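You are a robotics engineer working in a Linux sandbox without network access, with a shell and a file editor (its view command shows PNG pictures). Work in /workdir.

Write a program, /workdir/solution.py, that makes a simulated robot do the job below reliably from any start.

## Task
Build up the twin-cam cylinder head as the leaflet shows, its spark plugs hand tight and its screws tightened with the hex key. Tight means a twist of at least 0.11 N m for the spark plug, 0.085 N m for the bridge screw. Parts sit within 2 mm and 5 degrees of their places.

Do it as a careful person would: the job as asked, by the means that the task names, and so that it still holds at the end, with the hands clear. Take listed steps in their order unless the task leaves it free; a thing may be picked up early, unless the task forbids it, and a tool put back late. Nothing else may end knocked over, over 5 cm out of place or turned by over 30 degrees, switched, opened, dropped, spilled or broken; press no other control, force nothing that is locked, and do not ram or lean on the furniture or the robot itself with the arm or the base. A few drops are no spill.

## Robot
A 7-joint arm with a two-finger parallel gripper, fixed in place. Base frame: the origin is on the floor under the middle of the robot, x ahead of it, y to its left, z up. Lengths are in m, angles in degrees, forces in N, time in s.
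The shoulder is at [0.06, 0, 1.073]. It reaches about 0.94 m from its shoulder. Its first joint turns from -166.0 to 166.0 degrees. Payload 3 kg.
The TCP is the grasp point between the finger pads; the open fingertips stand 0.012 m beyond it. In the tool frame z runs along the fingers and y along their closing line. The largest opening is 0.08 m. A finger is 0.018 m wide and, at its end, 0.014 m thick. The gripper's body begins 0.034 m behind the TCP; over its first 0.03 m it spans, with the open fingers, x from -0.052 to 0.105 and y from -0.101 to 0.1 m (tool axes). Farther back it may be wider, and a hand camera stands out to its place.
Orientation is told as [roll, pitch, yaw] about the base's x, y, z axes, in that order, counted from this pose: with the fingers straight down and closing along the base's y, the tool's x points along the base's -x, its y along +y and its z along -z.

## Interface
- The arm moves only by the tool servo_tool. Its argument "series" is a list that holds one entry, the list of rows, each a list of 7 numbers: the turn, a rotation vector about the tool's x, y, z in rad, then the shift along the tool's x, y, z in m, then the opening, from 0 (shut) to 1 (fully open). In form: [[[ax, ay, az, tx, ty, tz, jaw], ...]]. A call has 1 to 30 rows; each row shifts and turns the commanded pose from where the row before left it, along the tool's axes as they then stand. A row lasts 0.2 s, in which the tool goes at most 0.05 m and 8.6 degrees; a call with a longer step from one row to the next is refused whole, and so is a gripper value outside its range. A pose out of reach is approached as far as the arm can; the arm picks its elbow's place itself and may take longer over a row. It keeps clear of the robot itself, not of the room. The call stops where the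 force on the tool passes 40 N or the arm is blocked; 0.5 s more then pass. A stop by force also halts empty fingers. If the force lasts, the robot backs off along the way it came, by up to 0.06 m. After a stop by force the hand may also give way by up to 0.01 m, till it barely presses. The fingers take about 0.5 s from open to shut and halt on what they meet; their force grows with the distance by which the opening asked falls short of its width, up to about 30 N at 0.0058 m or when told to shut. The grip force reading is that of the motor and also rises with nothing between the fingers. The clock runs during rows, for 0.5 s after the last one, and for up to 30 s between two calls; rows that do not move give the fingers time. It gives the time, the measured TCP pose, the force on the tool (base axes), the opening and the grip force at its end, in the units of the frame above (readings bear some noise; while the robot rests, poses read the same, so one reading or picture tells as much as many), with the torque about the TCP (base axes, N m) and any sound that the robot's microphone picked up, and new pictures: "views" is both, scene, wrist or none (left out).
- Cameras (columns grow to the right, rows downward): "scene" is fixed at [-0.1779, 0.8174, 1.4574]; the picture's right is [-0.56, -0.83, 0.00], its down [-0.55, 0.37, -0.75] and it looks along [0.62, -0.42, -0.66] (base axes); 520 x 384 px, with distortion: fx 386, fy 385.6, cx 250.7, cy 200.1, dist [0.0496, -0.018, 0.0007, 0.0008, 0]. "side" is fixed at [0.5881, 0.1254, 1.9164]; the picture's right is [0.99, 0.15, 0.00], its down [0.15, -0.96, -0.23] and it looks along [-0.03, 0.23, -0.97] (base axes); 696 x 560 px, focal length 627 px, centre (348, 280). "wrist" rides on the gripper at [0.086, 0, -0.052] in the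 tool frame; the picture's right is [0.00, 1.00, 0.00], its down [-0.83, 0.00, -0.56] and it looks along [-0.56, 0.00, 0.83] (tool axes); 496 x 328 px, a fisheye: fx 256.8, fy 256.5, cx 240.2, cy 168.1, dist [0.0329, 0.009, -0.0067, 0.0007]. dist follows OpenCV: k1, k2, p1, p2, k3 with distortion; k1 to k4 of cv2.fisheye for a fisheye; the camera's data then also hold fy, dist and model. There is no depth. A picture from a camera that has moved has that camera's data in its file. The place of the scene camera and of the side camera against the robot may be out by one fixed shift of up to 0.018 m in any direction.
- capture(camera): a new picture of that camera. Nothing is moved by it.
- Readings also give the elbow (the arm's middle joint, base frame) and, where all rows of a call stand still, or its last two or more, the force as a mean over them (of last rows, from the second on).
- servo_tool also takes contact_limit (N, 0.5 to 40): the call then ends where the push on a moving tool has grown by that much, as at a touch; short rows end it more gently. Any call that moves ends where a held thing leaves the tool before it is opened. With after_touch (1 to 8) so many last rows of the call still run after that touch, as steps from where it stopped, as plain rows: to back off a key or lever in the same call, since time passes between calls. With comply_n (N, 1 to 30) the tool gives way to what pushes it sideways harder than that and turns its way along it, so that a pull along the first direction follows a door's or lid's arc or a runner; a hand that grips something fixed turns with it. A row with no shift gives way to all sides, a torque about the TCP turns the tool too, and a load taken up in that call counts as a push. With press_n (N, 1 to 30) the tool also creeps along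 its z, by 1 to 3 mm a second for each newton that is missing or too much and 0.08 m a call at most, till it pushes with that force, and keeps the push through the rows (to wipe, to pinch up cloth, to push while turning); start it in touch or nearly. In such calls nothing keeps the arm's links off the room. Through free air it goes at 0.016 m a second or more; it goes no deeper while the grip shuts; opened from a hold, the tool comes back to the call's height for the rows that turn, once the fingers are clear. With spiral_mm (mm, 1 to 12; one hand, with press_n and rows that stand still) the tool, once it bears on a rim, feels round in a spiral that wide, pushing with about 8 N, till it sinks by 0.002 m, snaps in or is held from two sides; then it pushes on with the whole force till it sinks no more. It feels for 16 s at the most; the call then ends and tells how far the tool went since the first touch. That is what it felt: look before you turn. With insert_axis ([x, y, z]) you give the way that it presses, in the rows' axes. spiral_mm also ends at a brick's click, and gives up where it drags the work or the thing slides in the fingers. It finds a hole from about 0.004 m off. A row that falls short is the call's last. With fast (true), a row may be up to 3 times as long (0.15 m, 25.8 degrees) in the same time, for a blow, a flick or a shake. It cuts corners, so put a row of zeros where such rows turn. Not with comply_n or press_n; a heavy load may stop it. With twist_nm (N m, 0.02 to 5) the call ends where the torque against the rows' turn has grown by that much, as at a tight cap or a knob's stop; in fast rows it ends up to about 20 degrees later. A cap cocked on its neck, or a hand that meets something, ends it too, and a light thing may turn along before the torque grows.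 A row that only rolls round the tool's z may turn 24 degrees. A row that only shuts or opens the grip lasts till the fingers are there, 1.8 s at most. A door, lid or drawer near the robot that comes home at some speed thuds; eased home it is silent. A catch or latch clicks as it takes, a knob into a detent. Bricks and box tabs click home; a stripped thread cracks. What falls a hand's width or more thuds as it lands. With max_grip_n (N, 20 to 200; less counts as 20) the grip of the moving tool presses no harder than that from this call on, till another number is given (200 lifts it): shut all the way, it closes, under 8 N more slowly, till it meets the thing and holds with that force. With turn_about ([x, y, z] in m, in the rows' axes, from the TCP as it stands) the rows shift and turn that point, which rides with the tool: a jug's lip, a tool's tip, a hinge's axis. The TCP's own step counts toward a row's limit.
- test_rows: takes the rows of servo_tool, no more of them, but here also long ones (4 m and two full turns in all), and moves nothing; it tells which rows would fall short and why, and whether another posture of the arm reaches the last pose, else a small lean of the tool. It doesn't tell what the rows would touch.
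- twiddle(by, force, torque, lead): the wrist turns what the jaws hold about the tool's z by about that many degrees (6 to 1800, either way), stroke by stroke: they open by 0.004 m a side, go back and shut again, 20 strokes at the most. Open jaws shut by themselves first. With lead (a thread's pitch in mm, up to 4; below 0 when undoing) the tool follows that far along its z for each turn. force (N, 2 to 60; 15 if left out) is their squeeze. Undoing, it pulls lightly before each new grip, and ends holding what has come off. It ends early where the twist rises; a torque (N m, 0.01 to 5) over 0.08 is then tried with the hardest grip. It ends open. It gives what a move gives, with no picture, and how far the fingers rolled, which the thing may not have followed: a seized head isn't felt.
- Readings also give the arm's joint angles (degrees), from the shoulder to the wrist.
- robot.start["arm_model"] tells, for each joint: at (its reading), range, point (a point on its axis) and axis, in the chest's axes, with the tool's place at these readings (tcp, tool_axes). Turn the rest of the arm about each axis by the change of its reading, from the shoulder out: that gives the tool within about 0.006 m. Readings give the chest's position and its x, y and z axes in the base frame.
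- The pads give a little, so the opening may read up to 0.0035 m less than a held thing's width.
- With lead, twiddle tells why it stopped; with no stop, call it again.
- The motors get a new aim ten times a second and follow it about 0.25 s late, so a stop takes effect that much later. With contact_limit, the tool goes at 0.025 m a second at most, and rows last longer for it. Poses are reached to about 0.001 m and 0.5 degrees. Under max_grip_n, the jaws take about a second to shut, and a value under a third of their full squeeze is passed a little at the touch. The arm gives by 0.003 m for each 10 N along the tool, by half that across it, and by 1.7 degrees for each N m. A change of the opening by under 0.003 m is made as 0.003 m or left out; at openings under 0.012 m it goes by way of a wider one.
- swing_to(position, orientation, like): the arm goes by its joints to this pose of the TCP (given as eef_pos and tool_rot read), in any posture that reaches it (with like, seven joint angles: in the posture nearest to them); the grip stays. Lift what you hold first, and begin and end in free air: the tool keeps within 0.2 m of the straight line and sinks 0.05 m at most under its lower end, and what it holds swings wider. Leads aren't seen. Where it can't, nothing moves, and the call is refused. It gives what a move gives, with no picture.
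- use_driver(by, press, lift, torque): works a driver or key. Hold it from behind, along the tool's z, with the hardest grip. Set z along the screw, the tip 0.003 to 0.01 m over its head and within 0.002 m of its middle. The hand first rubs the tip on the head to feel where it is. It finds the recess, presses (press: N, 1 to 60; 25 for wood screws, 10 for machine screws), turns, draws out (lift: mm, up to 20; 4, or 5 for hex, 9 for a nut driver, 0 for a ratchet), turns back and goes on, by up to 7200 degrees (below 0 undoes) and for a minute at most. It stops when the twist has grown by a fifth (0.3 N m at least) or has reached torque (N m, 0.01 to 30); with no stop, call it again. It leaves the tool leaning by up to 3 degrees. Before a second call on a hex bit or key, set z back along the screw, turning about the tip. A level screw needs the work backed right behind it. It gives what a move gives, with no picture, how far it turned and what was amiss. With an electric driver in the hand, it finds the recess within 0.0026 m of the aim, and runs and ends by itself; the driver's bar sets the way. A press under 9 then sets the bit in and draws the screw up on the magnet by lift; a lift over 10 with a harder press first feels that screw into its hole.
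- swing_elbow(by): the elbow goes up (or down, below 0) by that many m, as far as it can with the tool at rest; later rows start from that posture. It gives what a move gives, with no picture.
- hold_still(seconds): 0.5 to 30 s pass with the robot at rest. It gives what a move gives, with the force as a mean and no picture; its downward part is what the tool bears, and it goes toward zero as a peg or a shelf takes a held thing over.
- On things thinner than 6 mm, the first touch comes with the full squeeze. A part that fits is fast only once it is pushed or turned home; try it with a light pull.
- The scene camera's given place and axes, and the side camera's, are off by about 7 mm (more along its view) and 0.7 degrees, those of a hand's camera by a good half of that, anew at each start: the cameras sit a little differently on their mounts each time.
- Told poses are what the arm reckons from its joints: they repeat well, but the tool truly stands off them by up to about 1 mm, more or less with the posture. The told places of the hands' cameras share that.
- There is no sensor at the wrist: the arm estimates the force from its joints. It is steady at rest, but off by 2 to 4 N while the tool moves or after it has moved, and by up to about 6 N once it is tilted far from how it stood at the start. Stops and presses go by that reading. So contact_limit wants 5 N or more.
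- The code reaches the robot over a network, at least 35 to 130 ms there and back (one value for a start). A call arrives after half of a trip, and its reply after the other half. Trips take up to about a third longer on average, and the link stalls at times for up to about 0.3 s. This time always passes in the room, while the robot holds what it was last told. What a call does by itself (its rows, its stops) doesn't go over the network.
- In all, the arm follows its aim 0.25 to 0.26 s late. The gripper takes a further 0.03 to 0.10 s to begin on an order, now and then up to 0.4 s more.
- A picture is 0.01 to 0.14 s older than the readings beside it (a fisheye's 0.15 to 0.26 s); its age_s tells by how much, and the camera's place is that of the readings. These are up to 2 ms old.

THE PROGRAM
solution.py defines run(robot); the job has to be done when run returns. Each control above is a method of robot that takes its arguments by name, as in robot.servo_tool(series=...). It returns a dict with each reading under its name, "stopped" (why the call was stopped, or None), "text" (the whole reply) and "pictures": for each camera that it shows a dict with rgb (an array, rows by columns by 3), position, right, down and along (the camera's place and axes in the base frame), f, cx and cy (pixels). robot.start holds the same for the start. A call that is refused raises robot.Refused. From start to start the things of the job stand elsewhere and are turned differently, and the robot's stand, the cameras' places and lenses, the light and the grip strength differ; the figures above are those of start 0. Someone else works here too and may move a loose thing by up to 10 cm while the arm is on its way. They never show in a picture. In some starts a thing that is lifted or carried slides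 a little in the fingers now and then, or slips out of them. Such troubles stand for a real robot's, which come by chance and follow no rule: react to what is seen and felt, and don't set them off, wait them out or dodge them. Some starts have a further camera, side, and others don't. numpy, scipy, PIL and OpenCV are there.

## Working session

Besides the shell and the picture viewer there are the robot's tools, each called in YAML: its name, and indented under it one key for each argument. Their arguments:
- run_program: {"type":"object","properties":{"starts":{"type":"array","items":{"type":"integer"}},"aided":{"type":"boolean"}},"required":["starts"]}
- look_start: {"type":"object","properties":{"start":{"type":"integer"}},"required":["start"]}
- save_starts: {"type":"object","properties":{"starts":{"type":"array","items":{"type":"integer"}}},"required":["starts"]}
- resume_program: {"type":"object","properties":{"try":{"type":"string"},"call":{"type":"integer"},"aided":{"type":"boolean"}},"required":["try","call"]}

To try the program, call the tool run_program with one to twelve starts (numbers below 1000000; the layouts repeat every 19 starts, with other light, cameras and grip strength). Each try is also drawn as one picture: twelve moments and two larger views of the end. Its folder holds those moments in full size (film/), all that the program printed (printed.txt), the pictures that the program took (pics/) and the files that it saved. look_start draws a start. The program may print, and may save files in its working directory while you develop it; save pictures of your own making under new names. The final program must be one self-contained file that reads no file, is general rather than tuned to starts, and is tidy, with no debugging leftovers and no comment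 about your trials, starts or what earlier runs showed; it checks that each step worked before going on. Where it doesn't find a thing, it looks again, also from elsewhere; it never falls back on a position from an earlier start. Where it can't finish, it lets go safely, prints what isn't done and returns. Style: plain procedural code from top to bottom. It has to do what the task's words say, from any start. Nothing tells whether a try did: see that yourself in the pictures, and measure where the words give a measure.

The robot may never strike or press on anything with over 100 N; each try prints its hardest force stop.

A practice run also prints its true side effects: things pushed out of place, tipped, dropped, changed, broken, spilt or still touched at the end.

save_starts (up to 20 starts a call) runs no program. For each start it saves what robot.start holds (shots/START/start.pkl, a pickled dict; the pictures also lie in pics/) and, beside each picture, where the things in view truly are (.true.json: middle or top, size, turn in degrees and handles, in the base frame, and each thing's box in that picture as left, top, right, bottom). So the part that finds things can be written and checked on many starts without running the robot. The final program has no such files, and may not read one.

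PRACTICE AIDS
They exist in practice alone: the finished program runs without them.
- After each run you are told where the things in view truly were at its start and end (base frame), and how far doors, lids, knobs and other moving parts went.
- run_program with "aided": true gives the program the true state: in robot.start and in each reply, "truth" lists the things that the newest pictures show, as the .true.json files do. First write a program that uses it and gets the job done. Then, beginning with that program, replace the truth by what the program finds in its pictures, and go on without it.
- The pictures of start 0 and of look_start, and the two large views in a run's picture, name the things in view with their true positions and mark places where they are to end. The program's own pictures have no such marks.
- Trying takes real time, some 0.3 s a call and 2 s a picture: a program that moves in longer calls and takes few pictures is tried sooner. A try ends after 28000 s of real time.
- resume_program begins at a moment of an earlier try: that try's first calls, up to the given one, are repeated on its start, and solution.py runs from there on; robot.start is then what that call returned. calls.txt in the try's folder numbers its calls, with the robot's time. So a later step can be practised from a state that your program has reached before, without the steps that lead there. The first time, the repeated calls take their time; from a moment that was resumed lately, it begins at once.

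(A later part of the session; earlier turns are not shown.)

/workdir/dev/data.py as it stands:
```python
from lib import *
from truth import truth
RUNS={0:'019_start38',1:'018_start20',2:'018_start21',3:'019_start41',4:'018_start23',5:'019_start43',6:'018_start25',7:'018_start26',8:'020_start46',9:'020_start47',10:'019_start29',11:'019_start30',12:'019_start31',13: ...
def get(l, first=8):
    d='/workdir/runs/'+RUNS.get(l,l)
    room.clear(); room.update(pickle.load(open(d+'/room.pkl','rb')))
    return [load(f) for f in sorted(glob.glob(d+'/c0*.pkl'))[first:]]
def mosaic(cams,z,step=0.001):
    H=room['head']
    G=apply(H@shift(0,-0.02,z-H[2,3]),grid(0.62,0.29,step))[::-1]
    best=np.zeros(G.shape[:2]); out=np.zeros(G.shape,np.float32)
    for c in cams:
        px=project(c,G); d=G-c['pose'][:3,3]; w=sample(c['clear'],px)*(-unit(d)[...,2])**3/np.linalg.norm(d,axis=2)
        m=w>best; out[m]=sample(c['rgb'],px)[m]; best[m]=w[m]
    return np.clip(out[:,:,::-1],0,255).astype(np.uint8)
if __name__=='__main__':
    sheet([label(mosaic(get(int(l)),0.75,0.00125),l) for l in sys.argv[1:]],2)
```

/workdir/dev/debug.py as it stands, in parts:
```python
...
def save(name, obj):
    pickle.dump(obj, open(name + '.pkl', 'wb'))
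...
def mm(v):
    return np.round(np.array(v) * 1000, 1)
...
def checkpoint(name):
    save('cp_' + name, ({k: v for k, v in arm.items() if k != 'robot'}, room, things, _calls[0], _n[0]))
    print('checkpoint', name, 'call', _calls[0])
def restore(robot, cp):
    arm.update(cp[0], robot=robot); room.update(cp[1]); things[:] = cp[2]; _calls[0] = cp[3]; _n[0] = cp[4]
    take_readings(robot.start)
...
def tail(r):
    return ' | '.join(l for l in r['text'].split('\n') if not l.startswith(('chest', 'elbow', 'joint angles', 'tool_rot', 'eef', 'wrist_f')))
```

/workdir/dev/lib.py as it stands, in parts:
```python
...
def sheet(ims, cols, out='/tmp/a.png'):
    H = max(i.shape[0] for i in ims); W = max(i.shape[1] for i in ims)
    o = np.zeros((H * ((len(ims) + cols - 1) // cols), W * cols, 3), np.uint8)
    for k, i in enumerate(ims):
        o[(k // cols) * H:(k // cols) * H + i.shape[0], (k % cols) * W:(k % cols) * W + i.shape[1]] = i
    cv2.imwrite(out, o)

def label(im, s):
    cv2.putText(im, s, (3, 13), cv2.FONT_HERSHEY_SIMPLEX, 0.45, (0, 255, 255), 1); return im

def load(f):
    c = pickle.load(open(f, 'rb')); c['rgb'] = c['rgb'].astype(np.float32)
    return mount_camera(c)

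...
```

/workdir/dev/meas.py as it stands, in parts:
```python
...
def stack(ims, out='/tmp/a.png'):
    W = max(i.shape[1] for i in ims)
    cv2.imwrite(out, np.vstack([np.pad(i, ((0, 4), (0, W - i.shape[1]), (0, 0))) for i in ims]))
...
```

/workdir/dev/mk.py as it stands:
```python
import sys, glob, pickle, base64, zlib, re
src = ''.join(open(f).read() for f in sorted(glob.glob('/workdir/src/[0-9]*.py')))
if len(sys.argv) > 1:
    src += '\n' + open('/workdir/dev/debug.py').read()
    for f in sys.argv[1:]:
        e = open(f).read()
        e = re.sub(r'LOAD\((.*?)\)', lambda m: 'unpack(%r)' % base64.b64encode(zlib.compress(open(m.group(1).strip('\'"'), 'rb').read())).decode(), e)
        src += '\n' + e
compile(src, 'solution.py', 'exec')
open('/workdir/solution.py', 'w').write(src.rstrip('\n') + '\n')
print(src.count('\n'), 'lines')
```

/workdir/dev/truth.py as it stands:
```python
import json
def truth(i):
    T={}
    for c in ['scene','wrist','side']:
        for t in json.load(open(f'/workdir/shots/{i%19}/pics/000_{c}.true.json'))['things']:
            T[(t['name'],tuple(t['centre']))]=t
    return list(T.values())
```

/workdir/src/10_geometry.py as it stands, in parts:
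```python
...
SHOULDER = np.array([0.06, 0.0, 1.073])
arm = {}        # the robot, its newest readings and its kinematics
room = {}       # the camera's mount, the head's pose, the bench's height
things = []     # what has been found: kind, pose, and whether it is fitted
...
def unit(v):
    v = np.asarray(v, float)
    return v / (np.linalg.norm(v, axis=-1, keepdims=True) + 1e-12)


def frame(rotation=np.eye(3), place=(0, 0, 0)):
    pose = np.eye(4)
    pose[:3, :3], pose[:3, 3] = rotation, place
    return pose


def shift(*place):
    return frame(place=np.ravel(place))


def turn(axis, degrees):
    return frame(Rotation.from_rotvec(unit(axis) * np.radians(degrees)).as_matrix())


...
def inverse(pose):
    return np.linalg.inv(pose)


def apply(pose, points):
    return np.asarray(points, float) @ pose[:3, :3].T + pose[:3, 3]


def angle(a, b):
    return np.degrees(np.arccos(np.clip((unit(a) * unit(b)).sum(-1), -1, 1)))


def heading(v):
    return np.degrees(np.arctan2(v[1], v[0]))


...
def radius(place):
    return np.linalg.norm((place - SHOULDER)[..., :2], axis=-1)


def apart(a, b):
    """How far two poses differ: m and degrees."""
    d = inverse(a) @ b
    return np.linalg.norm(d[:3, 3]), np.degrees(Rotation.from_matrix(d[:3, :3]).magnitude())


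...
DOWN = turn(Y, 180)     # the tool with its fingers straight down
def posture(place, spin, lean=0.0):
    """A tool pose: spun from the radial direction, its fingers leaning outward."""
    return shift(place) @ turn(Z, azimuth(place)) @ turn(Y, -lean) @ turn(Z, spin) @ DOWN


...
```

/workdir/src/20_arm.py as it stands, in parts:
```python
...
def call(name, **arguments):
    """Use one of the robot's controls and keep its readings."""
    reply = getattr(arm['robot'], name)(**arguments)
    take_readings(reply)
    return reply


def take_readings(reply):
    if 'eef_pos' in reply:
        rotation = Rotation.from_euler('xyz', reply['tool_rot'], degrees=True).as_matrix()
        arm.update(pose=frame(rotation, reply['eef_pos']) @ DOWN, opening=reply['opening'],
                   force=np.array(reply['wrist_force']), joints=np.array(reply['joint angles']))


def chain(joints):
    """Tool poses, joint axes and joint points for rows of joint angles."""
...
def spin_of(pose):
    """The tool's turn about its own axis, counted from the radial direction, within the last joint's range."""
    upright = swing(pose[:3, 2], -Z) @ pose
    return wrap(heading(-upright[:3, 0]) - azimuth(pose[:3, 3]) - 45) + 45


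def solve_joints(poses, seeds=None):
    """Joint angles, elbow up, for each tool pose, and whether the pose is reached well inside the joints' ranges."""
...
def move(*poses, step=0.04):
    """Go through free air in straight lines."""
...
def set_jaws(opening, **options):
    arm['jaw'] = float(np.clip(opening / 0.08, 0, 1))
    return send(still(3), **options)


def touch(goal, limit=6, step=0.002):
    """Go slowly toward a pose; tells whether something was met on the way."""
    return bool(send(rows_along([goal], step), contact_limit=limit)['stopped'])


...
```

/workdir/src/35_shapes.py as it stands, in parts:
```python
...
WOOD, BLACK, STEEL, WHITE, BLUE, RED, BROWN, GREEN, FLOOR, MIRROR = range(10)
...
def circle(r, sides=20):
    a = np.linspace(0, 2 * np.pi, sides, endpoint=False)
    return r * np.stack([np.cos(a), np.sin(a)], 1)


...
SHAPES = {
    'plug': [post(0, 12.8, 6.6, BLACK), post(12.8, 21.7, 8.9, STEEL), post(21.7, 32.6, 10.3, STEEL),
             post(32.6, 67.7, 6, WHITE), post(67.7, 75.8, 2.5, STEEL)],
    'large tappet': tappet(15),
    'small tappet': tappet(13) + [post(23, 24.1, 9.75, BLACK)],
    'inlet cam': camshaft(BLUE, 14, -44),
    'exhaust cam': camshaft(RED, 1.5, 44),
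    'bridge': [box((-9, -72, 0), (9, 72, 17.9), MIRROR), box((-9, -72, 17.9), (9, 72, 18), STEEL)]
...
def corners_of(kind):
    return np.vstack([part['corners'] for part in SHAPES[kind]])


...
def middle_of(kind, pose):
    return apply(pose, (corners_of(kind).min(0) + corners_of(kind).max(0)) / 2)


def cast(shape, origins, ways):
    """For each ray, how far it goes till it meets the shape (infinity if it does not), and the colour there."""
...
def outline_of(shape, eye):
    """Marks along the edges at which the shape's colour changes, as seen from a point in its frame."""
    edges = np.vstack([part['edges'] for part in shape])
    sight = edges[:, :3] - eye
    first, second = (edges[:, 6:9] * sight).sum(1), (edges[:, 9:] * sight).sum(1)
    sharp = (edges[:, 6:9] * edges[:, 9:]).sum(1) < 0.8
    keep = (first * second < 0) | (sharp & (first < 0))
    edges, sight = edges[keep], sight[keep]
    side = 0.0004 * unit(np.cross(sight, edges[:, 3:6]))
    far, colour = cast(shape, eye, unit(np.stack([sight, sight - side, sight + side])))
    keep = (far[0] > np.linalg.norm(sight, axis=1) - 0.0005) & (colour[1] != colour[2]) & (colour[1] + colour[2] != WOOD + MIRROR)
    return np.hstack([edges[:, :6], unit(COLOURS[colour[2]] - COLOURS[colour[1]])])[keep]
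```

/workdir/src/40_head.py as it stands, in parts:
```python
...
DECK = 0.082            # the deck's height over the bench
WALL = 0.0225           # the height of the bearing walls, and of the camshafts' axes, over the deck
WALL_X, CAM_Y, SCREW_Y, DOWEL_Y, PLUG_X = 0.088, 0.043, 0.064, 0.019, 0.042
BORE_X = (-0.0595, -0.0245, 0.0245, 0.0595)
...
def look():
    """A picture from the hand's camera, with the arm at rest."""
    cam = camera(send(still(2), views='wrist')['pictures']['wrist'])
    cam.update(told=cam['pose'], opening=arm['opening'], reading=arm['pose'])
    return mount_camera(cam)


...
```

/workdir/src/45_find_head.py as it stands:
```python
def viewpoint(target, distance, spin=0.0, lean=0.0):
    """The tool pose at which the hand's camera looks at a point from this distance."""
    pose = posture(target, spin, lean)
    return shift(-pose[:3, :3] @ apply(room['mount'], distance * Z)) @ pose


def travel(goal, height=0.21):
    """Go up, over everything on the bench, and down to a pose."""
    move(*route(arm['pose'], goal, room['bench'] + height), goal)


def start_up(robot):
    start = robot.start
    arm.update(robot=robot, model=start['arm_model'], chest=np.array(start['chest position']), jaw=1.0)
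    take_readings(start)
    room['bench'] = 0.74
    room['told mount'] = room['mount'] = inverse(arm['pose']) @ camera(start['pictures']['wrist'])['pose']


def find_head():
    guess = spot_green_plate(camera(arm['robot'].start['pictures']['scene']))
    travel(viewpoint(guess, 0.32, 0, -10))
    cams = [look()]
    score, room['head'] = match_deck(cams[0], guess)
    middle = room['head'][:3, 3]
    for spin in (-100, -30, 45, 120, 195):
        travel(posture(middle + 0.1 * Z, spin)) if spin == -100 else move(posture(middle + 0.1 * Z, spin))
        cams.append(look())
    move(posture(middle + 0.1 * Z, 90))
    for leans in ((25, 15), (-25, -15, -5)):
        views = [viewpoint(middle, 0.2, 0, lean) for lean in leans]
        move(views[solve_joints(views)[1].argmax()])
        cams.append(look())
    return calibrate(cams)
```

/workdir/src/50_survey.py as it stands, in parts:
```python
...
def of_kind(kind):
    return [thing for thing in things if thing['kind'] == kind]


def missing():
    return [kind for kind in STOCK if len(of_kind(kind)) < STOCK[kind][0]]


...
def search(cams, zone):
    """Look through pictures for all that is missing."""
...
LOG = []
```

```bash
cd /workdir && python3 - <<'EOF'
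s=open('src/35_shapes.py').read()
s=s.replace("""    keep = (far[0] > np.linalg.norm(sight, axis=1) - 0.0005) & (colour[1] != colour[2]) & (colour[1] + colour[2] != WOOD + MIRROR)
""","""    faint = (colour[1] == colour[2]) | np.isin(colour[1:], (WOOD, MIRROR)).all(0)
    keep = (far[0] > np.linalg.norm(sight, axis=1) - 0.0005) & ~faint
""")
open('src/35_shapes.py','w').write(s)
EOF
cat > src/60_plan.py <<'EOF'


# ---------------------------------------------------------------- room for the hand

MAP = np.array([0.8, 0.5])      # half the size of the height map, in the head's frame; a cell is 1 mm wide
PLAY = 0.0035                   # how far an open finger stands off the thing that it takes or leaves


def heights(thing):
    """The cells of the height map that a thing covers, and its heights there over the bench."""
    if thing.get('mapped') is not thing['pose']:
        pose = shift(*MAP, DECK) @ inverse(room['head']) @ thing['pose']
        corners = apply(pose, corners_of(thing['kind']))[:, :2]
        low, high = (np.clip(ends * 1000, 0, 2000 * MAP).astype(int) for ends in (corners.min(0), corners.max(0) + 0.002))
        cells = np.mgrid[low[0]:high[0], low[1]:high[1], 1000:1001].transpose(1, 2, 3, 0)[:, :, 0] / 1000
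        top = 1 - cast(SHAPES[thing['kind']], apply(inverse(pose), cells), -pose[2, :3])[0]
        thing.update(mapped=thing['pose'], heights=(np.s_[low[0]:high[0], low[1]:high[1]], top))
    return thing['heights']


def relief(margin, without=None):
    """The height map of all things but one, each grown sideways by a margin."""
    level = np.zeros((2000 * MAP).astype(int), np.float32)
    for thing in things:
        if thing is not without and thing is not arm['load']:
            cells, top = heights(thing)
            level[cells] = np.maximum(level[cells], top)
    return cv2.dilate(level, cv2.getStructuringElement(cv2.MORPH_ELLIPSE, (int(2000 * margin) + 1,) * 2))


def headroom(level, poses, points):
    """For each pose, the least height of its points over a height map."""
    poses = (shift(*MAP, DECK) @ inverse(room['head']) @ poses).astype(np.float32)
    at = poses[:, :3, :3] @ np.float32(points).swapaxes(-1, -2) + poses[:, :3, 3:]
    rows, columns = (np.clip(at[:, i] * 1000 + 0.5, 0, level.shape[i] - 1).astype(int) for i in (0, 1))
    return (at[:, 2] - level[rows, columns]).min(1)


def skin(low, high, step):
    """Points on the faces of a box that is given in mm."""
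    axes = [np.linspace(a, b, int(np.ceil((b - a) / step)) + 1) for a, b in zip(low, high)]
    points = np.stack(np.meshgrid(*axes), -1).reshape(-1, 3)
    return points[((points == low) | (points == high)).any(1)] / 1000


FINGER = np.vstack([skin((-9, 0, -6), (9, 14.5, 12), 3.7), skin((-9, 6, -15), (9, 21, -9), 6), skin((-9, 4, -34), (9, 26, -20), 7)])
PALM = np.vstack([skin((-21, -101, -44), (21, 101, -34), 9), skin((-32, -101, -100), (32, 101, -46), 12),
                  skin((32, -19, -75), (105, 19, -34), 10), skin((-45, -45, -260), (45, 45, -100), 23)])
BALL = 0.06 * unit(skin((-1, -1, -1), (1, 1, 1), 0.7))


def fingers(opening):
    return np.vstack([(FINGER + opening / 2 * Y) * [1, side, 1] for side in (-1, 1)])


def arm_headroom(level, joints):
    """The same for the arm's wrist and forearm."""
    points = chain(joints)[2]
    balls = [points[:, 5] + part * (points[:, 3] - points[:, 5]) for part in (0, 0.2, 0.4, 0.7, 1)]
    return headroom(level, np.tile(np.eye(4), (len(joints), 1, 1)), np.concatenate([b[:, None] + BALL for b in balls], 1))


def strain(joints):
    """Grows from zero as a posture comes near the ends of the joints' ranges."""
    low, high = np.array(arm['model']['range']).T
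    low[3] = 18
    return (np.clip(1 - np.minimum(joints - low, high - joints) / 25, 0, 1) ** 2).sum(1)


# ---------------------------------------------------------------- ways to hold things
# A grip is the tool's pose in the thing's frame, the width there, a cost, and what it is good for.

FIT, CARRY, DRAG = range(3)


def grip(middle, closing, pointing, width, cost, use):
    """The pads' middle lies at a point given in mm. The hand may take it either way round."""
    pose = frame(np.array([np.cross(closing, pointing), closing, pointing]).T, np.array(middle) / 1000) @ shift(0, 0, -0.003)
    return [dict(pose=pose @ turn(Z, half), width=width / 1000, cost=cost, use=use) for half in (0, 180)]


def slanted(degrees, toward=X):
    """Down the thing's z axis, leaning toward another of its axes."""
    return np.sin(np.radians(degrees)) * toward - np.cos(np.radians(degrees)) * Z


def corner(degrees):
    """How far a pad reaches beyond its middle, in mm, when the hand leans by this much."""
    return 9 * (abs(np.sin(np.radians(degrees))) + abs(np.cos(np.radians(degrees))))


def stem_grips(at, width, depths, fits):
    """Grips across a plug or a screw; the pads reach past its axis by one of the depths."""
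    return [g for n, depth in enumerate(depths) for slant in (35, 45, 55, 70, 90, 110, 135)
            for g in grip((depth - corner(slant), 0, at), Y, slanted(slant), width,
                          1.5 * n + (abs(slant - 45) / 20 if fits and slant < 60 else 0), FIT if fits and slant < 60 and n < 2 else CARRY)]


def end_grips(length, depths):
    return [g for n, depth in enumerate(depths) for g in grip((depth - 11, 0, length / 2), Z, X, length, 3 + n, CARRY)]


def tappet_grips(width):
    return ([g for slant in (0, 10, 20, 30, 40) for g in grip((0, 0, 11.7 + corner(slant)), Y, slanted(slant), width, 0, FIT)]
            + [g for slant in (45, 90, 135) for g in grip((0, 0, 12), Y, slanted(slant), width, 1, CARRY)])


def cam_grips():
    stations = [(-4, slant, 17.6, abs(slant) / 15, FIT) for slant in (0, -15, 15, -30, 30)]
    stations += [(at, 0, 17.6, 5, CARRY) for at in (-42, 42)]
    stations += [(at, slant, 22, 5, DRAG) for at in (-90, 90) for slant in (0, -20, 20, -40, 40)]
    return [dict(g, pose=turn(X, roll) @ g['pose']) for at, slant, width, cost, use in stations
            for g in grip((at, 0, 0), Y, slanted(slant), width, cost, use) for roll in range(0, 360, 6)]


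GRIPS = {
    'plug': stem_grips(50, 12, (8.5, 6, 4), True) + stem_grips(27, 21, (8,), False) + end_grips(76, (7, 4)),
    'screw': stem_grips(27.7, 10, (3.9, 2.5), True) + stem_grips(12, 6, (2.7,), False) + end_grips(31, (4.5, 3)),
    'large tappet': tappet_grips(30),
    'small tappet': tappet_grips(26),
    'inlet cam': cam_grips(),
    'exhaust cam': cam_grips(),
    'bridge': [g for at in (0, -14, 14, -26, 26, -60, 60) for slant in (0, -15, 15, -30, 30, -45, 45)
               for g in grip((0, at, 3.5 + corner(slant)), X, slanted(slant, Y), 18, abs(at) / 12 + abs(slant) / 30, FIT if abs(at) < 30 else CARRY)],
    'key': [g for slant in (0, -15, 15, -30, 30, -45, 45) for g in grip((0, 0, -2), Y, slanted(slant), 16.5, 0, CARRY if slant else FIT)]
           + [g for slant in (0, -20, 20, -40, 40) for g in grip((0, 0, 0), X, slanted(slant, Y), 73.5, 1, CARRY)],
}


def likenesses(kind, pose):
    """All poses in which a thing looks and fits just as in this one."""
    return np.array([pose @ turn(Z, a) for a in range(0, 360, 10 if kind in ROUND else 360 if kind in CAMS else 180)])


def opening_for(grip):
    return min(grip['width'] + 2 * PLAY, 0.08)


def ways_to_hold(thing, poses, numbers, maps):
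    """For each of these grips that the hand can take on a thing in one of these poses: the least cost, and that pose."""
    grips = GRIPS[thing['kind']]
    which, number = (a.ravel() for a in np.meshgrid(np.arange(len(poses)), np.array(list(numbers), int)))
    tools = poses[which] @ np.array([g['pose'] for g in grips])[number]
    opening = np.array([opening_for(g) for g in grips])[number]
    cost = np.array([g['cost'] for g in grips])[number] + (angle(tools[:, :3, 2], -Z) / 35) ** 2 + 4 * np.abs(tools[:, 2, 1])
    good = (tools[:, 2, 2] < -0.55) & (np.abs(tools[:, 2, 1]) < 0.72)
    for each in np.unique(opening[good]):
        some = np.flatnonzero(good & (opening == each))
        good[some] = headroom(maps['tight'], tools[some], fingers(each)) > 0.0005
        cost[some] += sum(headroom(maps[name], tools[some], fingers(each)) < 0 for name in ('close', 'wide'))
    some = np.flatnonzero(good)
    good[some] = headroom(maps['palm'], tools[some], PALM) > 0.002
    some = np.flatnonzero(good)
    if len(some):
        joints, reached = solve_joints(tools[some])
        good[some] = reached & (arm_headroom(maps['palm'], joints) > 0.01)
        cost[some] += 4 * strain(joints) + np.clip(1 - headroom(maps['wide palm'], tools[some], PALM) / 0.006, 0, 1.5)
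    return {number[i]: (cost[i], poses[which[i]]) for i in np.argsort(-cost) if good[i]}


def maps_for(thing, with_it):
    """Height maps for the fingers, which may touch the thing, and for the palm, which must not."""
    return {'tight': relief(0.001, thing), 'close': relief(0.003, thing), 'wide': relief(0.007, thing),
            'palm': relief(0.004, None if with_it else thing), 'wide palm': relief(0.012, thing)}


def grips_for(kind, use):
    return [n for n, g in enumerate(GRIPS[kind]) if g['use'] <= use]
EOF
cd dev && cat > pl.py <<'EOF'
from data import *
import time
_d=pickle.load(open('../shots/0/start.pkl','rb'))
arm.update(model=_d['arm_model'],chest=np.array(_d['chest position']),load=None,jaw=1.0); take_readings(_d)
def world(l):
    r,t=pickle.load(open(f'/workdir/dev/det/{l}.pkl','rb')); room.clear(); room.update(r); things[:]=t
SEATS=[('plug',shift(x,0,-0.012),0.006) for x in (-PLUG_X,PLUG_X)]+[('large tappet',shift(x,CAM_Y,-0.0146),0.004) for x in BORE_X]+[('small tappet',shift(x,-CAM_Y,-0.0146),0.004) for x in BORE_X]+[('inlet cam',shift(0,CAM_Y,WALL),0),('exhaust cam',shift(0,-CAM_Y,WALL),0)]+[('bridge',shift(x,0,WALL),0) for x in (-WALL_X,WALL_X)]+[('screw',shift(x,y,0.0207),0.009) for x in (-WALL_X,WALL_X) for y in (-SCREW_Y,SCREW_Y)]
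if __name__=='__main__':
  for l in map(int,sys.argv[1:]):
    world(l); H=room['head']; t0=time.time(); out=[]
    for kind,seat,drop in SEATS:
        res=[]
        for t in of_kind(kind):
            if t['fitted']: continue
            pick=ways_to_hold(t,likenesses(kind,t['pose']),grips_for(kind,DRAG),maps_for(t,True))
            if not res: place=ways_to_hold(t,likenesses(kind,H@shift(0,0,drop)@seat),grips_for(kind,FIT),maps_for(t,False))
            d=min([pick[g][0]+place[g][0] for g in pick if g in place],default=99)
            c=min([pick[g][0] for g in pick if GRIPS[kind][g]['use']<=CARRY],default=99)
            res.append((d,c,min([pick[g][0] for g in pick],default=99),len(place),id(t),t))
        if not res: continue
        d,c,e,n,_,t=min(res)
        out.append(f'{kind[:3]}{d:.0f}' if d<99 else f'{kind[:3].upper()}[{c:.0f},{e:.0f},{n}]@{(apply(inverse(H),middle_of(kind,t["pose"]))[:2]*1000).round().astype(int)}')
        t.update(pose=H@seat,fitted=True)
    for t in of_kind('key'):
        p=ways_to_hold(t,likenesses('key',t['pose']),grips_for('key',CARRY),maps_for(t,True))
        out.append('key r=%.2f %s'%(radius(t['pose'][:3,3]),[round(min([p[g][0] for g in p if GRIPS['key'][g]['use']<=u],default=99)) for u in (FIT,CARRY)]))
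    print(l,round(time.time()-t0),' '.join(out),flush=True)
EOF
export OMP_NUM_THREADS=1 OPENBLAS_NUM_THREADS=1 OPENCV_FOR_THREADS_NUM=1; (python3 pl.py 0 1 2 3 4 6 7 8 9 > /tmp/d1.txt 2>&1 &) ; python3 pl.py 10 11 12 13 15 16 17 18 > /tmp/d2.txt 2>&1; sleep 45; cat /tmp/d1.txt /tmp/d2.txt
```

```text
0 8 plu4 PLU[5,5,12]@[230 -96] lar4 lar3 lar3 lar4 sma3 sma3 sma1 sma3 inl0 exh1 bri1 BRI[99,99,38]@[442 -45] scr3 scr4 SCR[0,0,12]@[  35 -215] SCR[99,99,12]@[103 123] key r=0.89 [99, 2]
1 9 plu13 PLU[2,2,12]@[163 136] lar4 lar3 lar2 lar4 sma3 sma3 sma1 sma3 inl0 exh1 bri4 bri11 scr3 SCR[0,0,12]@[ 172 -222] SCR[2,2,12]@[ 165 -102] SCR[2,2,12]@[ -79 -145] key r=0.85 [99, 1]
2 8 PLU[99,99,12]@[147  46] PLU[99,99,12]@[483  -6] lar4 lar3 lar2 lar4 sma3 sma3 sma1 sma3 inl0 exh0 bri1 bri6 scr3 SCR[99,99,12]@[ 58 101] SCR[99,99,12]@[302 -59] SCR[99,99,12]@[375  82] key r=0.80 [0, 0]
3 9 plu3 PLU[99,99,12]@[  40 -115] lar4 lar3 lar2 lar4 sma3 sma3 sma1 sma3 INL[3,3,24]@[ -40 -170] exh0 bri1 bri1 scr3 SCR[0,0,12]@[156 110] SCR[0,0,12]@[367  -3] SCR[99,99,12]@[143   7] key r=0.79 [0, 0]
4 7 PLU[2,2,12]@[  22 -122] PLU[99,99,12]@[460 -42] lar4 lar3 lar2 sma3 sma3 sma1 sma4 INL[99,99,24]@[-146    6] exh0 bri1 BRI[6,6,38]@[241  35] SCR[2,2,12]@[ -82 -168] SCR[99,99,12]@[125  11] SCR[99,99,12]@[ 33 148] SCR[99,99,12]@[186  29] key r=0.80 [0, 0]
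6 8 plu3 plu5 lar4 lar3 lar2 lar4 sma3 sma3 sma1 sma3 INL[99,99,24]@[ 25 160] exh1 bri1 bri2 scr3 scr4 SCR[0,0,12]@[  97 -181] SCR[99,99,12]@[ 74 -86]
7 8 PLU[0,0,12]@[314 -24] PLU[3,3,12]@[141  87] lar4 lar3 lar2 lar4 sma3 sma3 sma2 sma4 inl1 exh1 BRI[8,8,12]@[160 -25] BRI[99,99,38]@[ -4 148] scr4 scr5 SCR[4,4,12]@[ 100 -141] SCR[99,99,12]@[114 160] key r=0.51 [0, 0]
8 9 plu6 PLU[3,3,12]@[245  83] lar4 lar3 lar2 lar4 sma3 sma3 sma1 sma3 INL[0,0,22]@[  -6 -203] exh6 BRI[9,9,12]@[189 -12] BRI[99,99,34]@[116 151] scr4 SCR[99,99,12]@[-180  102] SCR[99,99,12]@[ 156 -138] SCR[99,99,12]@[ 82 100] key r=0.77 [0, 0]
9 8 plu4 PLU[3,3,12]@[ 151 -111] lar4 lar3 lar3 LAR[99,99,4]@[-302  200] sma3 sma3 sma1 sma3 INL[99,5,24]@[-162  -42] exh0 bri1 BRI[99,99,38]@[170  21] scr3 scr6 SCR[0,0,12]@[360  -6] SCR[99,99,12]@[  24 -149] key r=0.88 [99, 2]
10 8 plu4 plu3 lar4 lar3 lar2 lar4 sma3 sma3 sma1 sma3 inl1 exh0 bri1 bri2 scr4 scr7 SCR[0,0,12]@[ 486 -113] SCR[99,99,12]@[159  -2] key r=0.81 [99, 0]
11 8 PLU[0,0,12]@[  74 -201] PLU[3,3,12]@[  91 -125] lar4 lar3 lar2 lar4 sma3 sma3 sma1 sma3 inl1 exh1 BRI[6,6,12]@[287 101] BRI[7,7,34]@[176  73] scr4 scr6 SCR[1,1,12]@[333 -19] SCR[99,99,12]@[ -11 -146] key r=0.80 [0, 0]
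12 8 plu9 PLU[99,99,12]@[129  16] lar4 lar3 lar2 lar6 sma3 sma3 sma1 sma3 inl0 exh0 bri1 BRI[8,8,34]@[ 88 131] scr3 scr3 SCR[4,4,12]@[ 127 -121] SCR[99,99,12]@[ -51 -143] key r=0.82 [99, 0]
13 8 plu3 plu4 lar4 lar3 lar2 lar4 sma3 sma3 sma1 sma3 inl0 exh1 bri1 bri1 scr3 scr5 scr5 SCR[99,99,12]@[ -8 102]
15 8 plu9 PLU[0,0,12]@[250 -51] lar4 lar3 lar2 lar4 sma3 sma3 sma1 sma3 inl0 exh1 bri1 BRI[99,99,38]@[  45 -161] scr3 SCR[99,99,12]@[ -8 170] SCR[99,99,12]@[ 29 148] SCR[99,99,12]@[154  -2] key r=0.82 [99, 0]
16 8 plu3 PLU[7,7,12]@[135  56] lar4 lar3 lar2 lar4 sma3 sma3 sma1 sma3 inl0 exh0 bri1 BRI[99,99,38]@[152 135] scr4 SCR[0,0,12]@[ 115 -216] SCR[99,99,12]@[ 127 -164] SCR[99,99,12]@[ -91 -105] key r=0.86 [99, 1]
17 8 plu3 PLU[3,3,12]@[ 105 -161] lar4 lar3 lar2 lar4 sma3 sma3 sma1 SMA[1,1,4]@[-162   40] inl1 exh0 bri1 bri3 scr3 scr3 scr3 SCR[2,2,12]@[ 98 161]
18 8 plu4 plu5 lar4 lar3 lar7 LAR[99,99,4]@[-90 132] sma3 sma3 sma1 sma3 inl1 exh1 BRI[4,4,10]@[  62 -150] BRI[99,99,38]@[181  34] scr3 scr4 scr4 SCR[0,0,12]@[  19 -212] key r=0.90 [99, 99]
```

```bash
cd /workdir/dev && cat > pv.py <<'EOF'
from pl import *
import re
txt=open('/tmp/d1.txt').read()+open('/tmp/d2.txt').read()
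ims=[]
for l in map(int,sys.argv[1:]):
    world(l); H=room['head']; m=relief(0)
    im=cv2.applyColorMap((np.clip(np.sqrt(m/0.13),0,1)*255).astype(np.uint8),cv2.COLORMAP_BONE); im[m==0]=(40,60,80)
    im=np.ascontiguousarray(im.transpose(1,0,2))
    s=(apply(inverse(H),SHOULDER)[:2]+MAP)*1000
    for r in (797,874): cv2.circle(im,tuple(s.astype(int)),r,(0,160,0),1)
    line=[x for x in txt.split('\n') if x.startswith(f'{l} ')][0]
    for a,b,x,y in re.findall(r'\[(\d+),(\d+),\d+\]@\[\s*(-?\d+)\s+(-?\d+)\]',line):
        if a=='99': cv2.circle(im,(int(x)+800,int(y)+500),30,(0,0,255),2)
    im=np.ascontiguousarray(im[230:770,380:1330][::-1])
    ims.append(label(cv2.resize(im,None,fx=0.66,fy=0.66,interpolation=cv2.INTER_AREA),str(l)))
sheet(ims,3)
EOF
python3 pv.py 0 2 3 4 7 8 9 12 15 16 18 11
```

```text
(no output)
```

View /tmp/a.png

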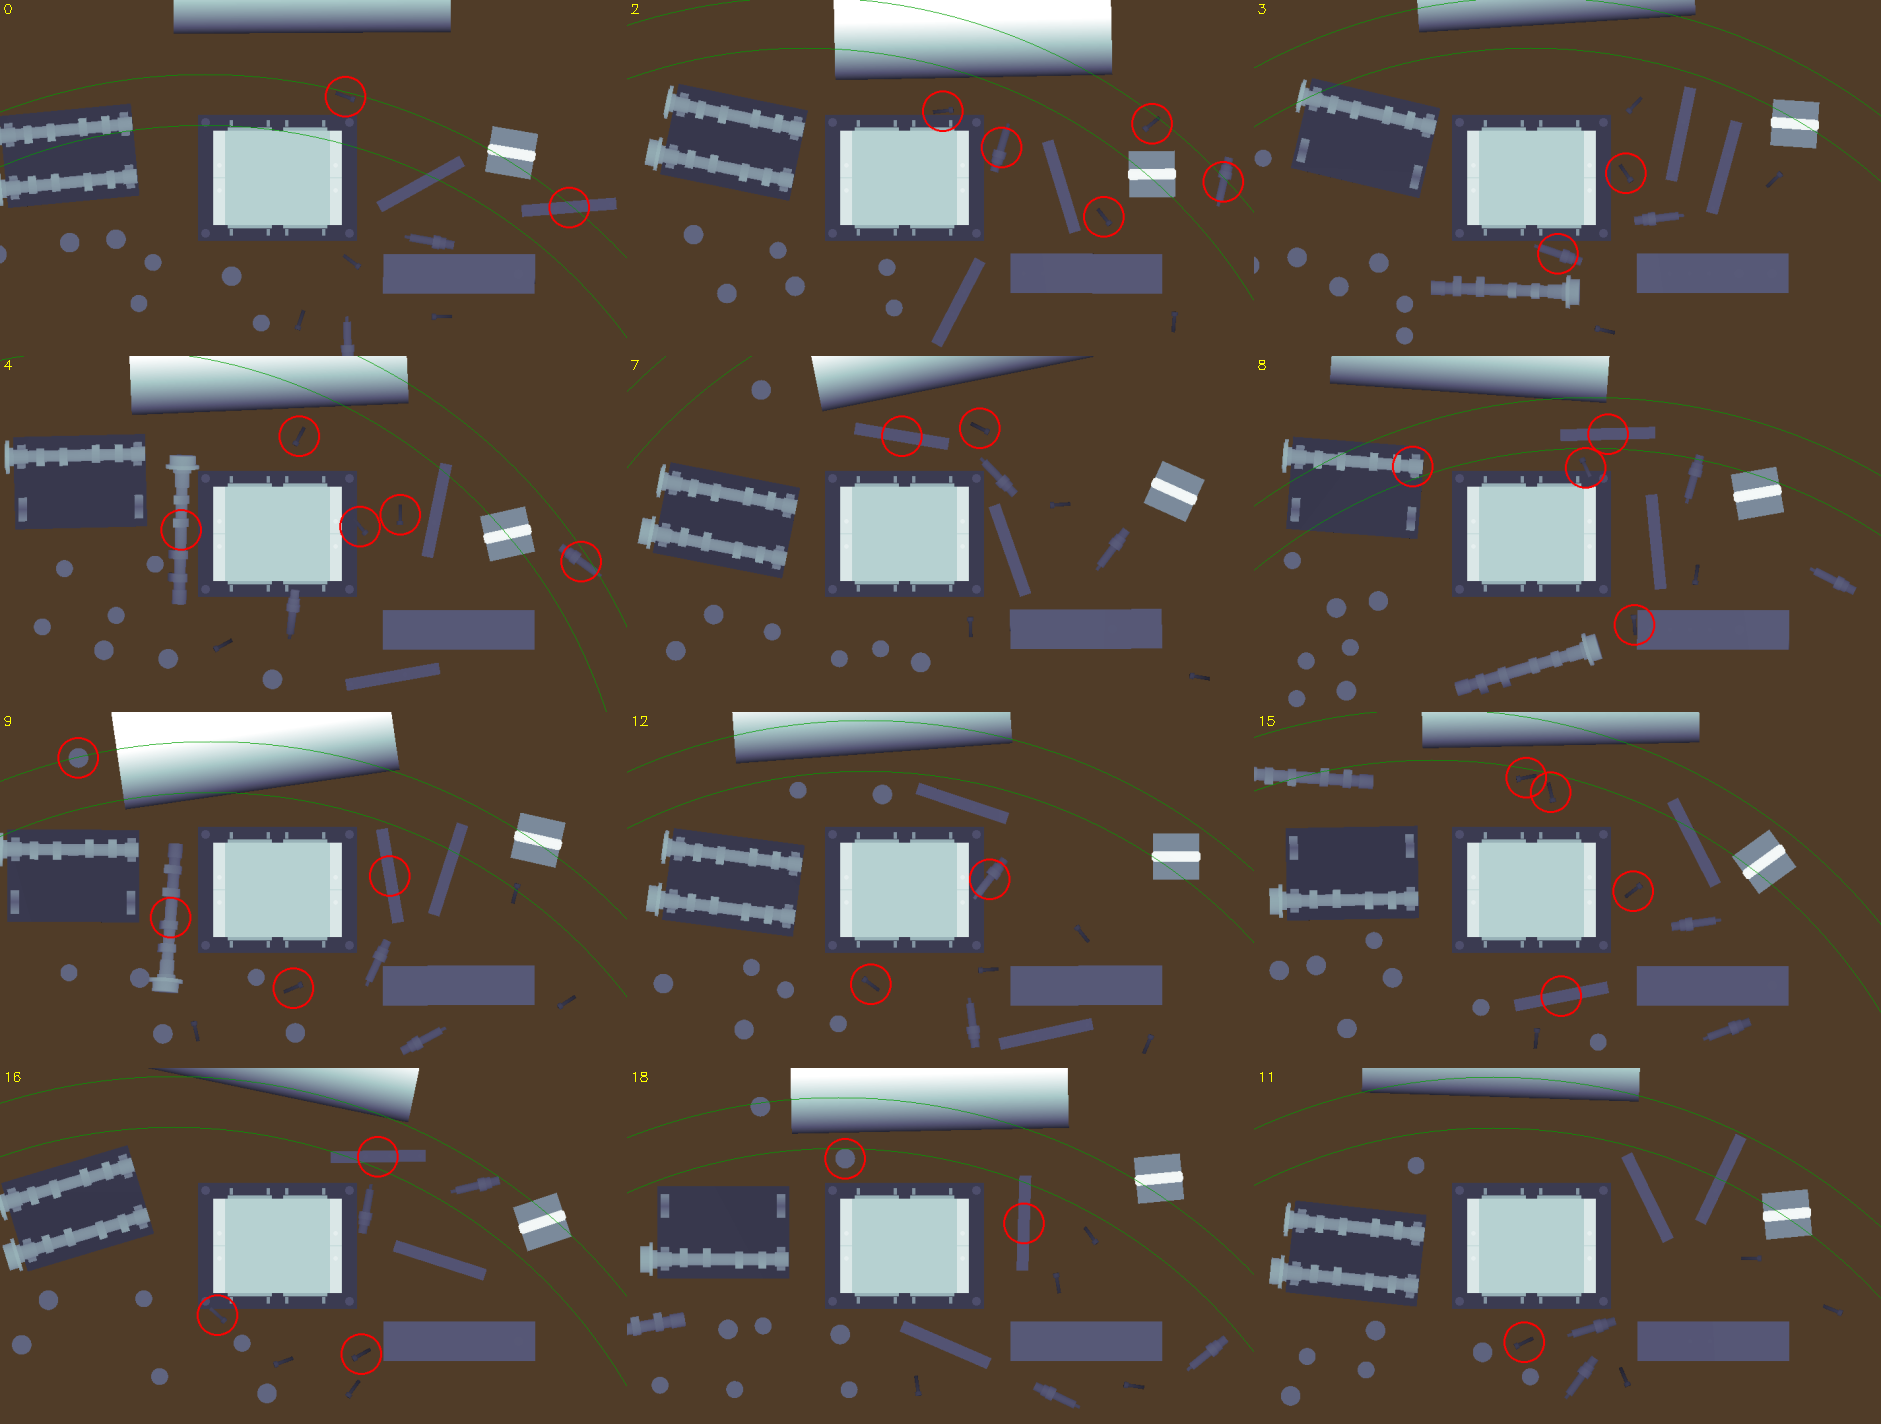

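```bash
cd /workdir && cat >> src/50_survey.py <<'EOF'


def overhead(target, height):
    """An easy tool pose whose camera looks down on a point, as squarely as it can."""
    ways = np.array([(spin, lean) for spin in (0, 180) for lean in (-34, -20, 0, 20, 34, 50)])
    views = [viewpoint(target, height, *way) for way in ways]
    joints, reached = solve_joints(views)
    slant = np.array([angle((view @ room['mount'])[:3, 2], -Z) for view in views])
    return views[np.argmin(slant / 15 + 6 * strain(joints) + abs(ways[:, 0] - spin_of(arm['pose'])) / 300 + 100 * ~reached)]


def survey(rows):
    """Pictures from above of the bench, along rows of (y, height, x's) in the head's frame."""
    cams = []
    for y, height, xs in rows:
        for x in xs:
            spot = apply(room['head'], (x, y, -DECK))
            if radius(spot) < 0.98:
                spot -= unit((spot - SHOULDER) * [1, 1, 0]) * max(0, radius(spot) - 0.85)
                travel(overhead(spot, height), 0.17)
                cams.append(look())
    return cams


FIRST_ROWS = [(-0.17, 0.27, np.linspace(-0.51, 0.51, 7)), (-0.02, 0.35, (0.42, 0.25, -0.25, -0.42)), (0.12, 0.27, np.linspace(-0.51, 0.51, 7))]
EOF
sed -i "s/jaw=1.0)/jaw=1.0, load=None)/; s/    return calibrate(cams)/    good = calibrate(cams)\n    learn_wood(cams)\n    things.append(dict(kind='head', pose=room['head'], fitted=True))\n    return good/" src/45_find_head.py
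cat > dev/e13.py <<'EOF'
def run(robot):
    start_up(robot)
    print(find_head(), mm(room['head'][:3, 3]), round(heading(room['head'][:3, 0]), 2))
    save('room', dict(room))
    cams = survey(FIRST_ROWS)
    search(cams, dict(pose=room['head'] @ shift(0, -0.02, -DECK), half=(0.62, 0.29)))
    print(missing(), [(k, round(float(s), 2), round(float(h), 2)) for k, s, h, n in LOG if h < 0.6 or s < 0.7])
    checkpoint('seen')
EOF
python3 dev/mk.py dev/e13.py
```

```text
1096 lines
```

run_program:
  starts: [0,33,43,2]

```text
start 0: the program ran to its end; ended at 96 s after 52 calls; force stops 0; side effects: none; picture: runs/021_start0/film.png
truly, at the start (base frame, m): large tappet middle [0.404, 0.539, 0.752], turned -155.0 degrees; large tappet middle [0.351, 0.584, 0.752], turned -72.0 degrees; large tappet middle [0.489, 0.376, 0.752], turned 19.0 degrees; large tappet middle [0.26, 0.649, 0.752], turned 178.0 degrees; small tappet middle [0.361, 0.445, 0.752], turned -87.0 degrees; small tappet middle [0.471, 0.293, 0.752], turned -98.0 degrees; small tappet middle [0.419, 0.474, 0.752], turned 132.0 degrees; small tappet middle [0.214, 0.744, 0.752], turned -170.0 degrees; inlet camshaft middle [0.407, 0.655, 0.776], turned -40.0 degrees; exhaust camshaft middle [0.462, 0.713, 0.776], turned -40.0 degrees; bearing bridge middle [0.791, 0.272, 0.749], turned 74.0 degrees; bearing bridge middle [0.925, 0.088, 0.749], turned -130.0 degrees; spark plug middle [0.543, 0.181, 0.75], turned 136.0 degrees; spark plug middle [0.739, 0.202, 0.75], turned -145.0 degrees; bridge screw middle [0.803, 0.447, 0.744], turned 114.0 degrees; bridge screw middle [0.672, 0.107, 0.744], turned 27.0 degrees
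truly, at the end (base frame, m): large tappet middle [0.404, 0.539, 0.752], turned -155.0 degrees; large tappet middle [0.351, 0.584, 0.752], turned -72.0 degrees; large tappet middle [0.489, 0.376, 0.752], turned 19.0 degrees; large tappet middle [0.26, 0.649, 0.752], turned 178.0 degrees; small tappet middle [0.361, 0.445, 0.752], turned -87.0 degrees; small tappet middle [0.471, 0.293, 0.752], turned -98.0 degrees; small tappet middle [0.419, 0.474, 0.752], turned 132.0 degrees; small tappet middle [0.214, 0.744, 0.752], turned -170.0 degrees; inlet camshaft middle [0.407, 0.655, 0.776], turned -40.0 degrees; exhaust camshaft middle [0.462, 0.713, 0.776], turned -40.0 degrees; bearing bridge middle [0.791, 0.272, 0.749], turned 74.0 degrees; bearing bridge middle [0.925, 0.088, 0.749], turned -130.0 degrees; spark plug middle [0.543, 0.181, 0.75], turned 136.0 degrees; spark plug middle [0.739, 0.202, 0.75], turned -145.0 degrees; bridge screw middle [0.803, 0.447, 0.744], turned 114.0 degrees; bridge screw middle [0.672, 0.107, 0.744], turned 27.0 degrees
True [644.6 431.1 821.9] -45.05
[] []
checkpoint seen call 52

start 33: the program ran to its end; ended at 110 s after 54 calls; force stops 0; side effects: none; picture: runs/021_start33/film.png
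truly, at the start (base frame, m): large tappet middle [0.393, 0.581, 0.752], turned 96.0 degrees; large tappet middle [0.35, 0.314, 0.752], turned 71.0 degrees; large tappet middle [0.341, 0.741, 0.752], turned -120.0 degrees; large tappet middle [0.339, 0.528, 0.752], turned 64.0 degrees; small tappet middle [0.405, 0.7, 0.752], turned -10.0 degrees; small tappet middle [0.704, 0.561, 0.752], turned 20.0 degrees; small tappet middle [0.383, 0.419, 0.752], turned 115.0 degrees; small tappet middle [0.355, 0.625, 0.752], turned -1.0 degrees; inlet camshaft middle [0.532, 0.618, 0.776], turned -85.0 degrees; exhaust camshaft middle [0.612, 0.619, 0.776], turned -85.0 degrees; bearing bridge middle [0.394, -0.196, 0.749], turned 85.0 degrees; bearing bridge middle [0.701, -0.012, 0.749], turned 163.0 degrees; spark plug middle [0.619, 0.112, 0.75], turned -174.0 degrees; spark plug middle [0.387, 0.211, 0.75], turned 90.0 degrees; bridge screw middle [0.718, 0.235, 0.744], turned 21.0 degrees; bridge screw middle [0.481, 0.136, 0.744], turned -171.0 degrees
truly, at the end (base frame, m): large tappet middle [0.393, 0.581, 0.752], turned 96.0 degrees; large tappet middle [0.35, 0.314, 0.752], turned 71.0 degrees; large tappet middle [0.341, 0.741, 0.752], turned -120.0 degrees; large tappet middle [0.339, 0.528, 0.752], turned 64.0 degrees; small tappet middle [0.405, 0.7, 0.752], turned -10.0 degrees; small tappet middle [0.704, 0.561, 0.752], turned 20.0 degrees; small tappet middle [0.383, 0.419, 0.752], turned 115.0 degrees; small tappet middle [0.355, 0.625, 0.752], turned -1.0 degrees; inlet camshaft middle [0.532, 0.618, 0.776], turned -85.0 degrees; exhaust camshaft middle [0.612, 0.619, 0.776], turned -85.0 degrees; bearing bridge middle [0.394, -0.196, 0.749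], turned 85.0 degrees; bearing bridge middle [0.701, -0.012, 0.749], turned 163.0 degrees; spark plug middle [0.619, 0.112, 0.75], turned -174.0 degrees; spark plug middle [0.387, 0.211, 0.75], turned 90.0 degrees; bridge screw middle [0.718, 0.235, 0.744], turned 21.0 degrees; bridge screw middle [0.481, 0.136, 0.744], turned -171.0 degrees
True [560.9 300.  822. ] -90.28
[] []
checkpoint seen call 54

start 43: the program ran to its end; ended at 108 s after 54 calls; force stops 0; side effects: none; picture: runs/021_start43/film.png
truly, at the start (base frame, m): large tappet middle [0.164, 0.689, 0.752], turned 18.0 degrees; large tappet middle [0.081, 0.703, 0.752], turned -157.0 degrees; large tappet middle [0.141, 0.765, 0.752], turned 60.0 degrees; large tappet middle [0.161, 0.573, 0.752], turned -133.0 degrees; small tappet middle [0.322, 0.38, 0.752], turned 39.0 degrees; small tappet middle [0.273, 0.588, 0.752], turned -98.0 degrees; small tappet middle [0.038, 0.665, 0.752], turned 115.0 degrees; small tappet middle [0.242, 0.524, 0.752], turned -25.0 degrees; inlet camshaft middle [0.279, 0.753, 0.776], turned -56.0 degrees; exhaust camshaft middle [0.349, 0.793, 0.776], turned -56.0 degrees; bearing bridge middle [0.626, 0.398, 0.749], turned -30.0 degrees; bearing bridge middle [0.665, 0.252, 0.749], turned -121.0 degrees; spark plug middle [0.734, 0.438, 0.75], turned 53.0 degrees; spark plug middle [0.416, 0.361, 0.75], turned 75.0 degrees; bridge screw middle [0.346, 0.622, 0.744], turned -177.0 degrees; bridge screw middle [0.292, 0.491, 0.744], turned -155.0 degrees
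truly, at the end (base frame, m): large tappet middle [0.164, 0.689, 0.752], turned 18.0 degrees; large tappet middle [0.081, 0.703, 0.752], turned -157.0 degrees; large tappet middle [0.141, 0.765, 0.752], turned 60.0 degrees; large tappet middle [0.161, 0.573, 0.752], turned -133.0 degrees; small tappet middle [0.322, 0.38, 0.752], turned 39.0 degrees; small tappet middle [0.273, 0.588, 0.752], turned -98.0 degrees; small tappet middle [0.038, 0.665, 0.752], turned 115.0 degrees; small tappet middle [0.242, 0.524, 0.752], turned -25.0 degrees; inlet camshaft middle [0.279, 0.753, 0.776], turned -56.0 degrees; exhaust camshaft middle [0.349, 0.793, 0.776], turned -56.0 degrees; bearing bridge middle [0.626, 0.398, 0.749], turned -30.0 degrees; bearing bridge middle [0.665, 0.252, 0.749], turned -121.0 degrees; spark plug middle [0.734, 0.438, 0.75], turned 53.0 degrees; spark plug middle [0.416, 0.361, 0.75], turned 75.0 degrees; bridge screw middle [0.346, 0.622, 0.744], turned -177.0 degrees; bridge screw middle [0.292, 0.491, 0.744], turned -155.0 degrees
True [466.6 536.9 821.4] -44.93
[] []
checkpoint seen call 54

start 2: the program ran to its end; ended at 103 s after 54 calls; force stops 0; side effects: none; picture: runs/021_start2/film.png
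truly, at the start (base frame, m): large tappet middle [0.574, 0.169, 0.752], turned -38.0 degrees; large tappet middle [0.496, 0.015, 0.752], turned 67.0 degrees; large tappet middle [0.548, 0.299, 0.752], turned 24.0 degrees; large tappet middle [0.485, 0.118, 0.752], turned 28.0 degrees; small tappet middle [0.718, 0.321, 0.752], turned -123.0 degrees; small tappet middle [0.463, -0.135, 0.752], turned -45.0 degrees; small tappet middle [0.55, 0.041, 0.752], turned 28.0 degrees; small tappet middle [0.524, -0.124, 0.752], turned 35.0 degrees; inlet camshaft middle [0.677, 0.13, 0.776], turned -102.0 degrees; exhaust camshaft middle [0.754, 0.108, 0.776], turned -102.0 degrees; bearing bridge middle [0.471, -0.232, 0.749], turned 63.0 degrees; bearing bridge middle [0.647, -0.388, 0.749], turned -73.0 degrees; spark plug middle [0.654, -0.633, 0.75], turned -103.0 degrees; spark plug middle [0.706, -0.297, 0.75], turned -107.0 degrees; bridge screw middle [0.601, -0.452, 0.744], turned 108.0 degrees; bridge screw middle [0.442, -0.559, 0.744], turned 105.0 degrees
truly, at the end (base frame, m): large tappet middle [0.574, 0.169, 0.752], turned -38.0 degrees; large tappet middle [0.496, 0.015, 0.752], turned 67.0 degrees; large tappet middle [0.548, 0.299, 0.752], turned 24.0 degrees; large tappet middle [0.485, 0.118, 0.752], turned 28.0 degrees; small tappet middle [0.718, 0.321, 0.752], turned -123.0 degrees; small tappet middle [0.463, -0.135, 0.752], turned -45.0 degrees; small tappet middle [0.55, 0.041, 0.752], turned 28.0 degrees; small tappet middle [0.524, -0.124, 0.752], turned 35.0 degrees; inlet camshaft middle [0.677, 0.13, 0.776], turned -102.0 degrees; exhaust camshaft middle [0.754, 0.108, 0.776], turned -102.0 degrees; bearing bridge middle [0.471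, -0.232, 0.749], turned 63.0 degrees; bearing bridge middle [0.647, -0.388, 0.749], turned -73.0 degrees; spark plug middle [0.654, -0.633, 0.75], turned -103.0 degrees; spark plug middle [0.706, -0.297, 0.75], turned -107.0 degrees; bridge screw middle [0.601, -0.452, 0.744], turned 108.0 degrees; bridge screw middle [0.442, -0.559, 0.744], turned 105.0 degrees
True [ 660.  -150.4  821.3] -89.89
[] []
checkpoint seen call 54
```

```bash
cd /workdir && cat > dev/e14.py <<'EOF'
def run(robot):
    restore(robot, LOAD('runs/021_start0/cp_seen.pkl'))
    H = room['head']; set_jaws(0.02)
    def probe(yaw, tilt, start, way, y=0.0, far=0.045):
        # edge of the +X wall lies at 'start' (x, z in mm) in the tool frame; the tool moves along 'way' (tool axes)
        R = H @ turn(Y, tilt) @ turn(Z, yaw) @ DOWN; R[:3, 3] = 0
        edge = apply(H, (0.0975, y, WALL))
        p = shift(edge) @ R @ shift(-start[0] / 1000, 0, -start[1] / 1000)
        if apart(arm['pose'], p)[1] > 50:
            travel(shift(H[:3, 0] * 0.03) @ p)
        move(p)
        hit = touch(p @ shift(way[0] * far, 0, way[1] * far), 5)
        e = apply(inverse(arm['pose']), edge)
        print('yaw', yaw, 'tilt', tilt, 'y', y, 'edge in tool', mm(e)[[0, 2]], hit, arm['force'].round(0))
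        move(shift(H[:3, 0] * 0.004) @ p)
    for z in (-37, -46, -56, -70):
        probe(180, 0, (-60, z), (-1, 0))
    for z in (-46, -70):
        probe(180, 0, (-55, z), (-1, 0), y=-0.135)
    move(shift(0, 0, 0.03) @ shift(H[:3, 0] * 0.02) @ arm['pose'])
    for z in (-50, -85, -110, -140):
        probe(180, -35, (-70, z), (-1, 0), far=0.055)
    for z in (-32, -38, -44, -52, -62, -72):
        probe(0, 0, (115, z), (1, 0), y=-0.062, far=0.04)
    for x in (30, 50, 70, 92):
        probe(0, 0, (x, -25), (0, 1), y=-0.062, far=0.04)
    move(shift(0, 0, 0.15) @ arm['pose'])
    for spot, spin, lean in (((-0.4, -0.1, 0.12), 0, 30), ((0.4, -0.1, 0.12), 170, -20), ((0, 0, 0.12), -60, 0), ((0, 0, 0.12), 200, 0)):
        g = posture(apply(H, spot), spin, lean); j = solve_joints([g])[0][0]; t0 = call('hold_still', seconds=0.5)['t']
        r = call('swing_to', position=g[:3, 3].tolist(), orientation=Rotation.from_matrix((g @ DOWN)[:3, :3]).as_euler('xyz', degrees=True).tolist(), like=j.tolist())
        print('swing', round(r['t'] - t0, 1), apart(arm['pose'], g), (arm['joints'] - j).round(), tail(r)[:150])
EOF
python3 dev/mk.py dev/e14.py
```

```text
1119 lines
```

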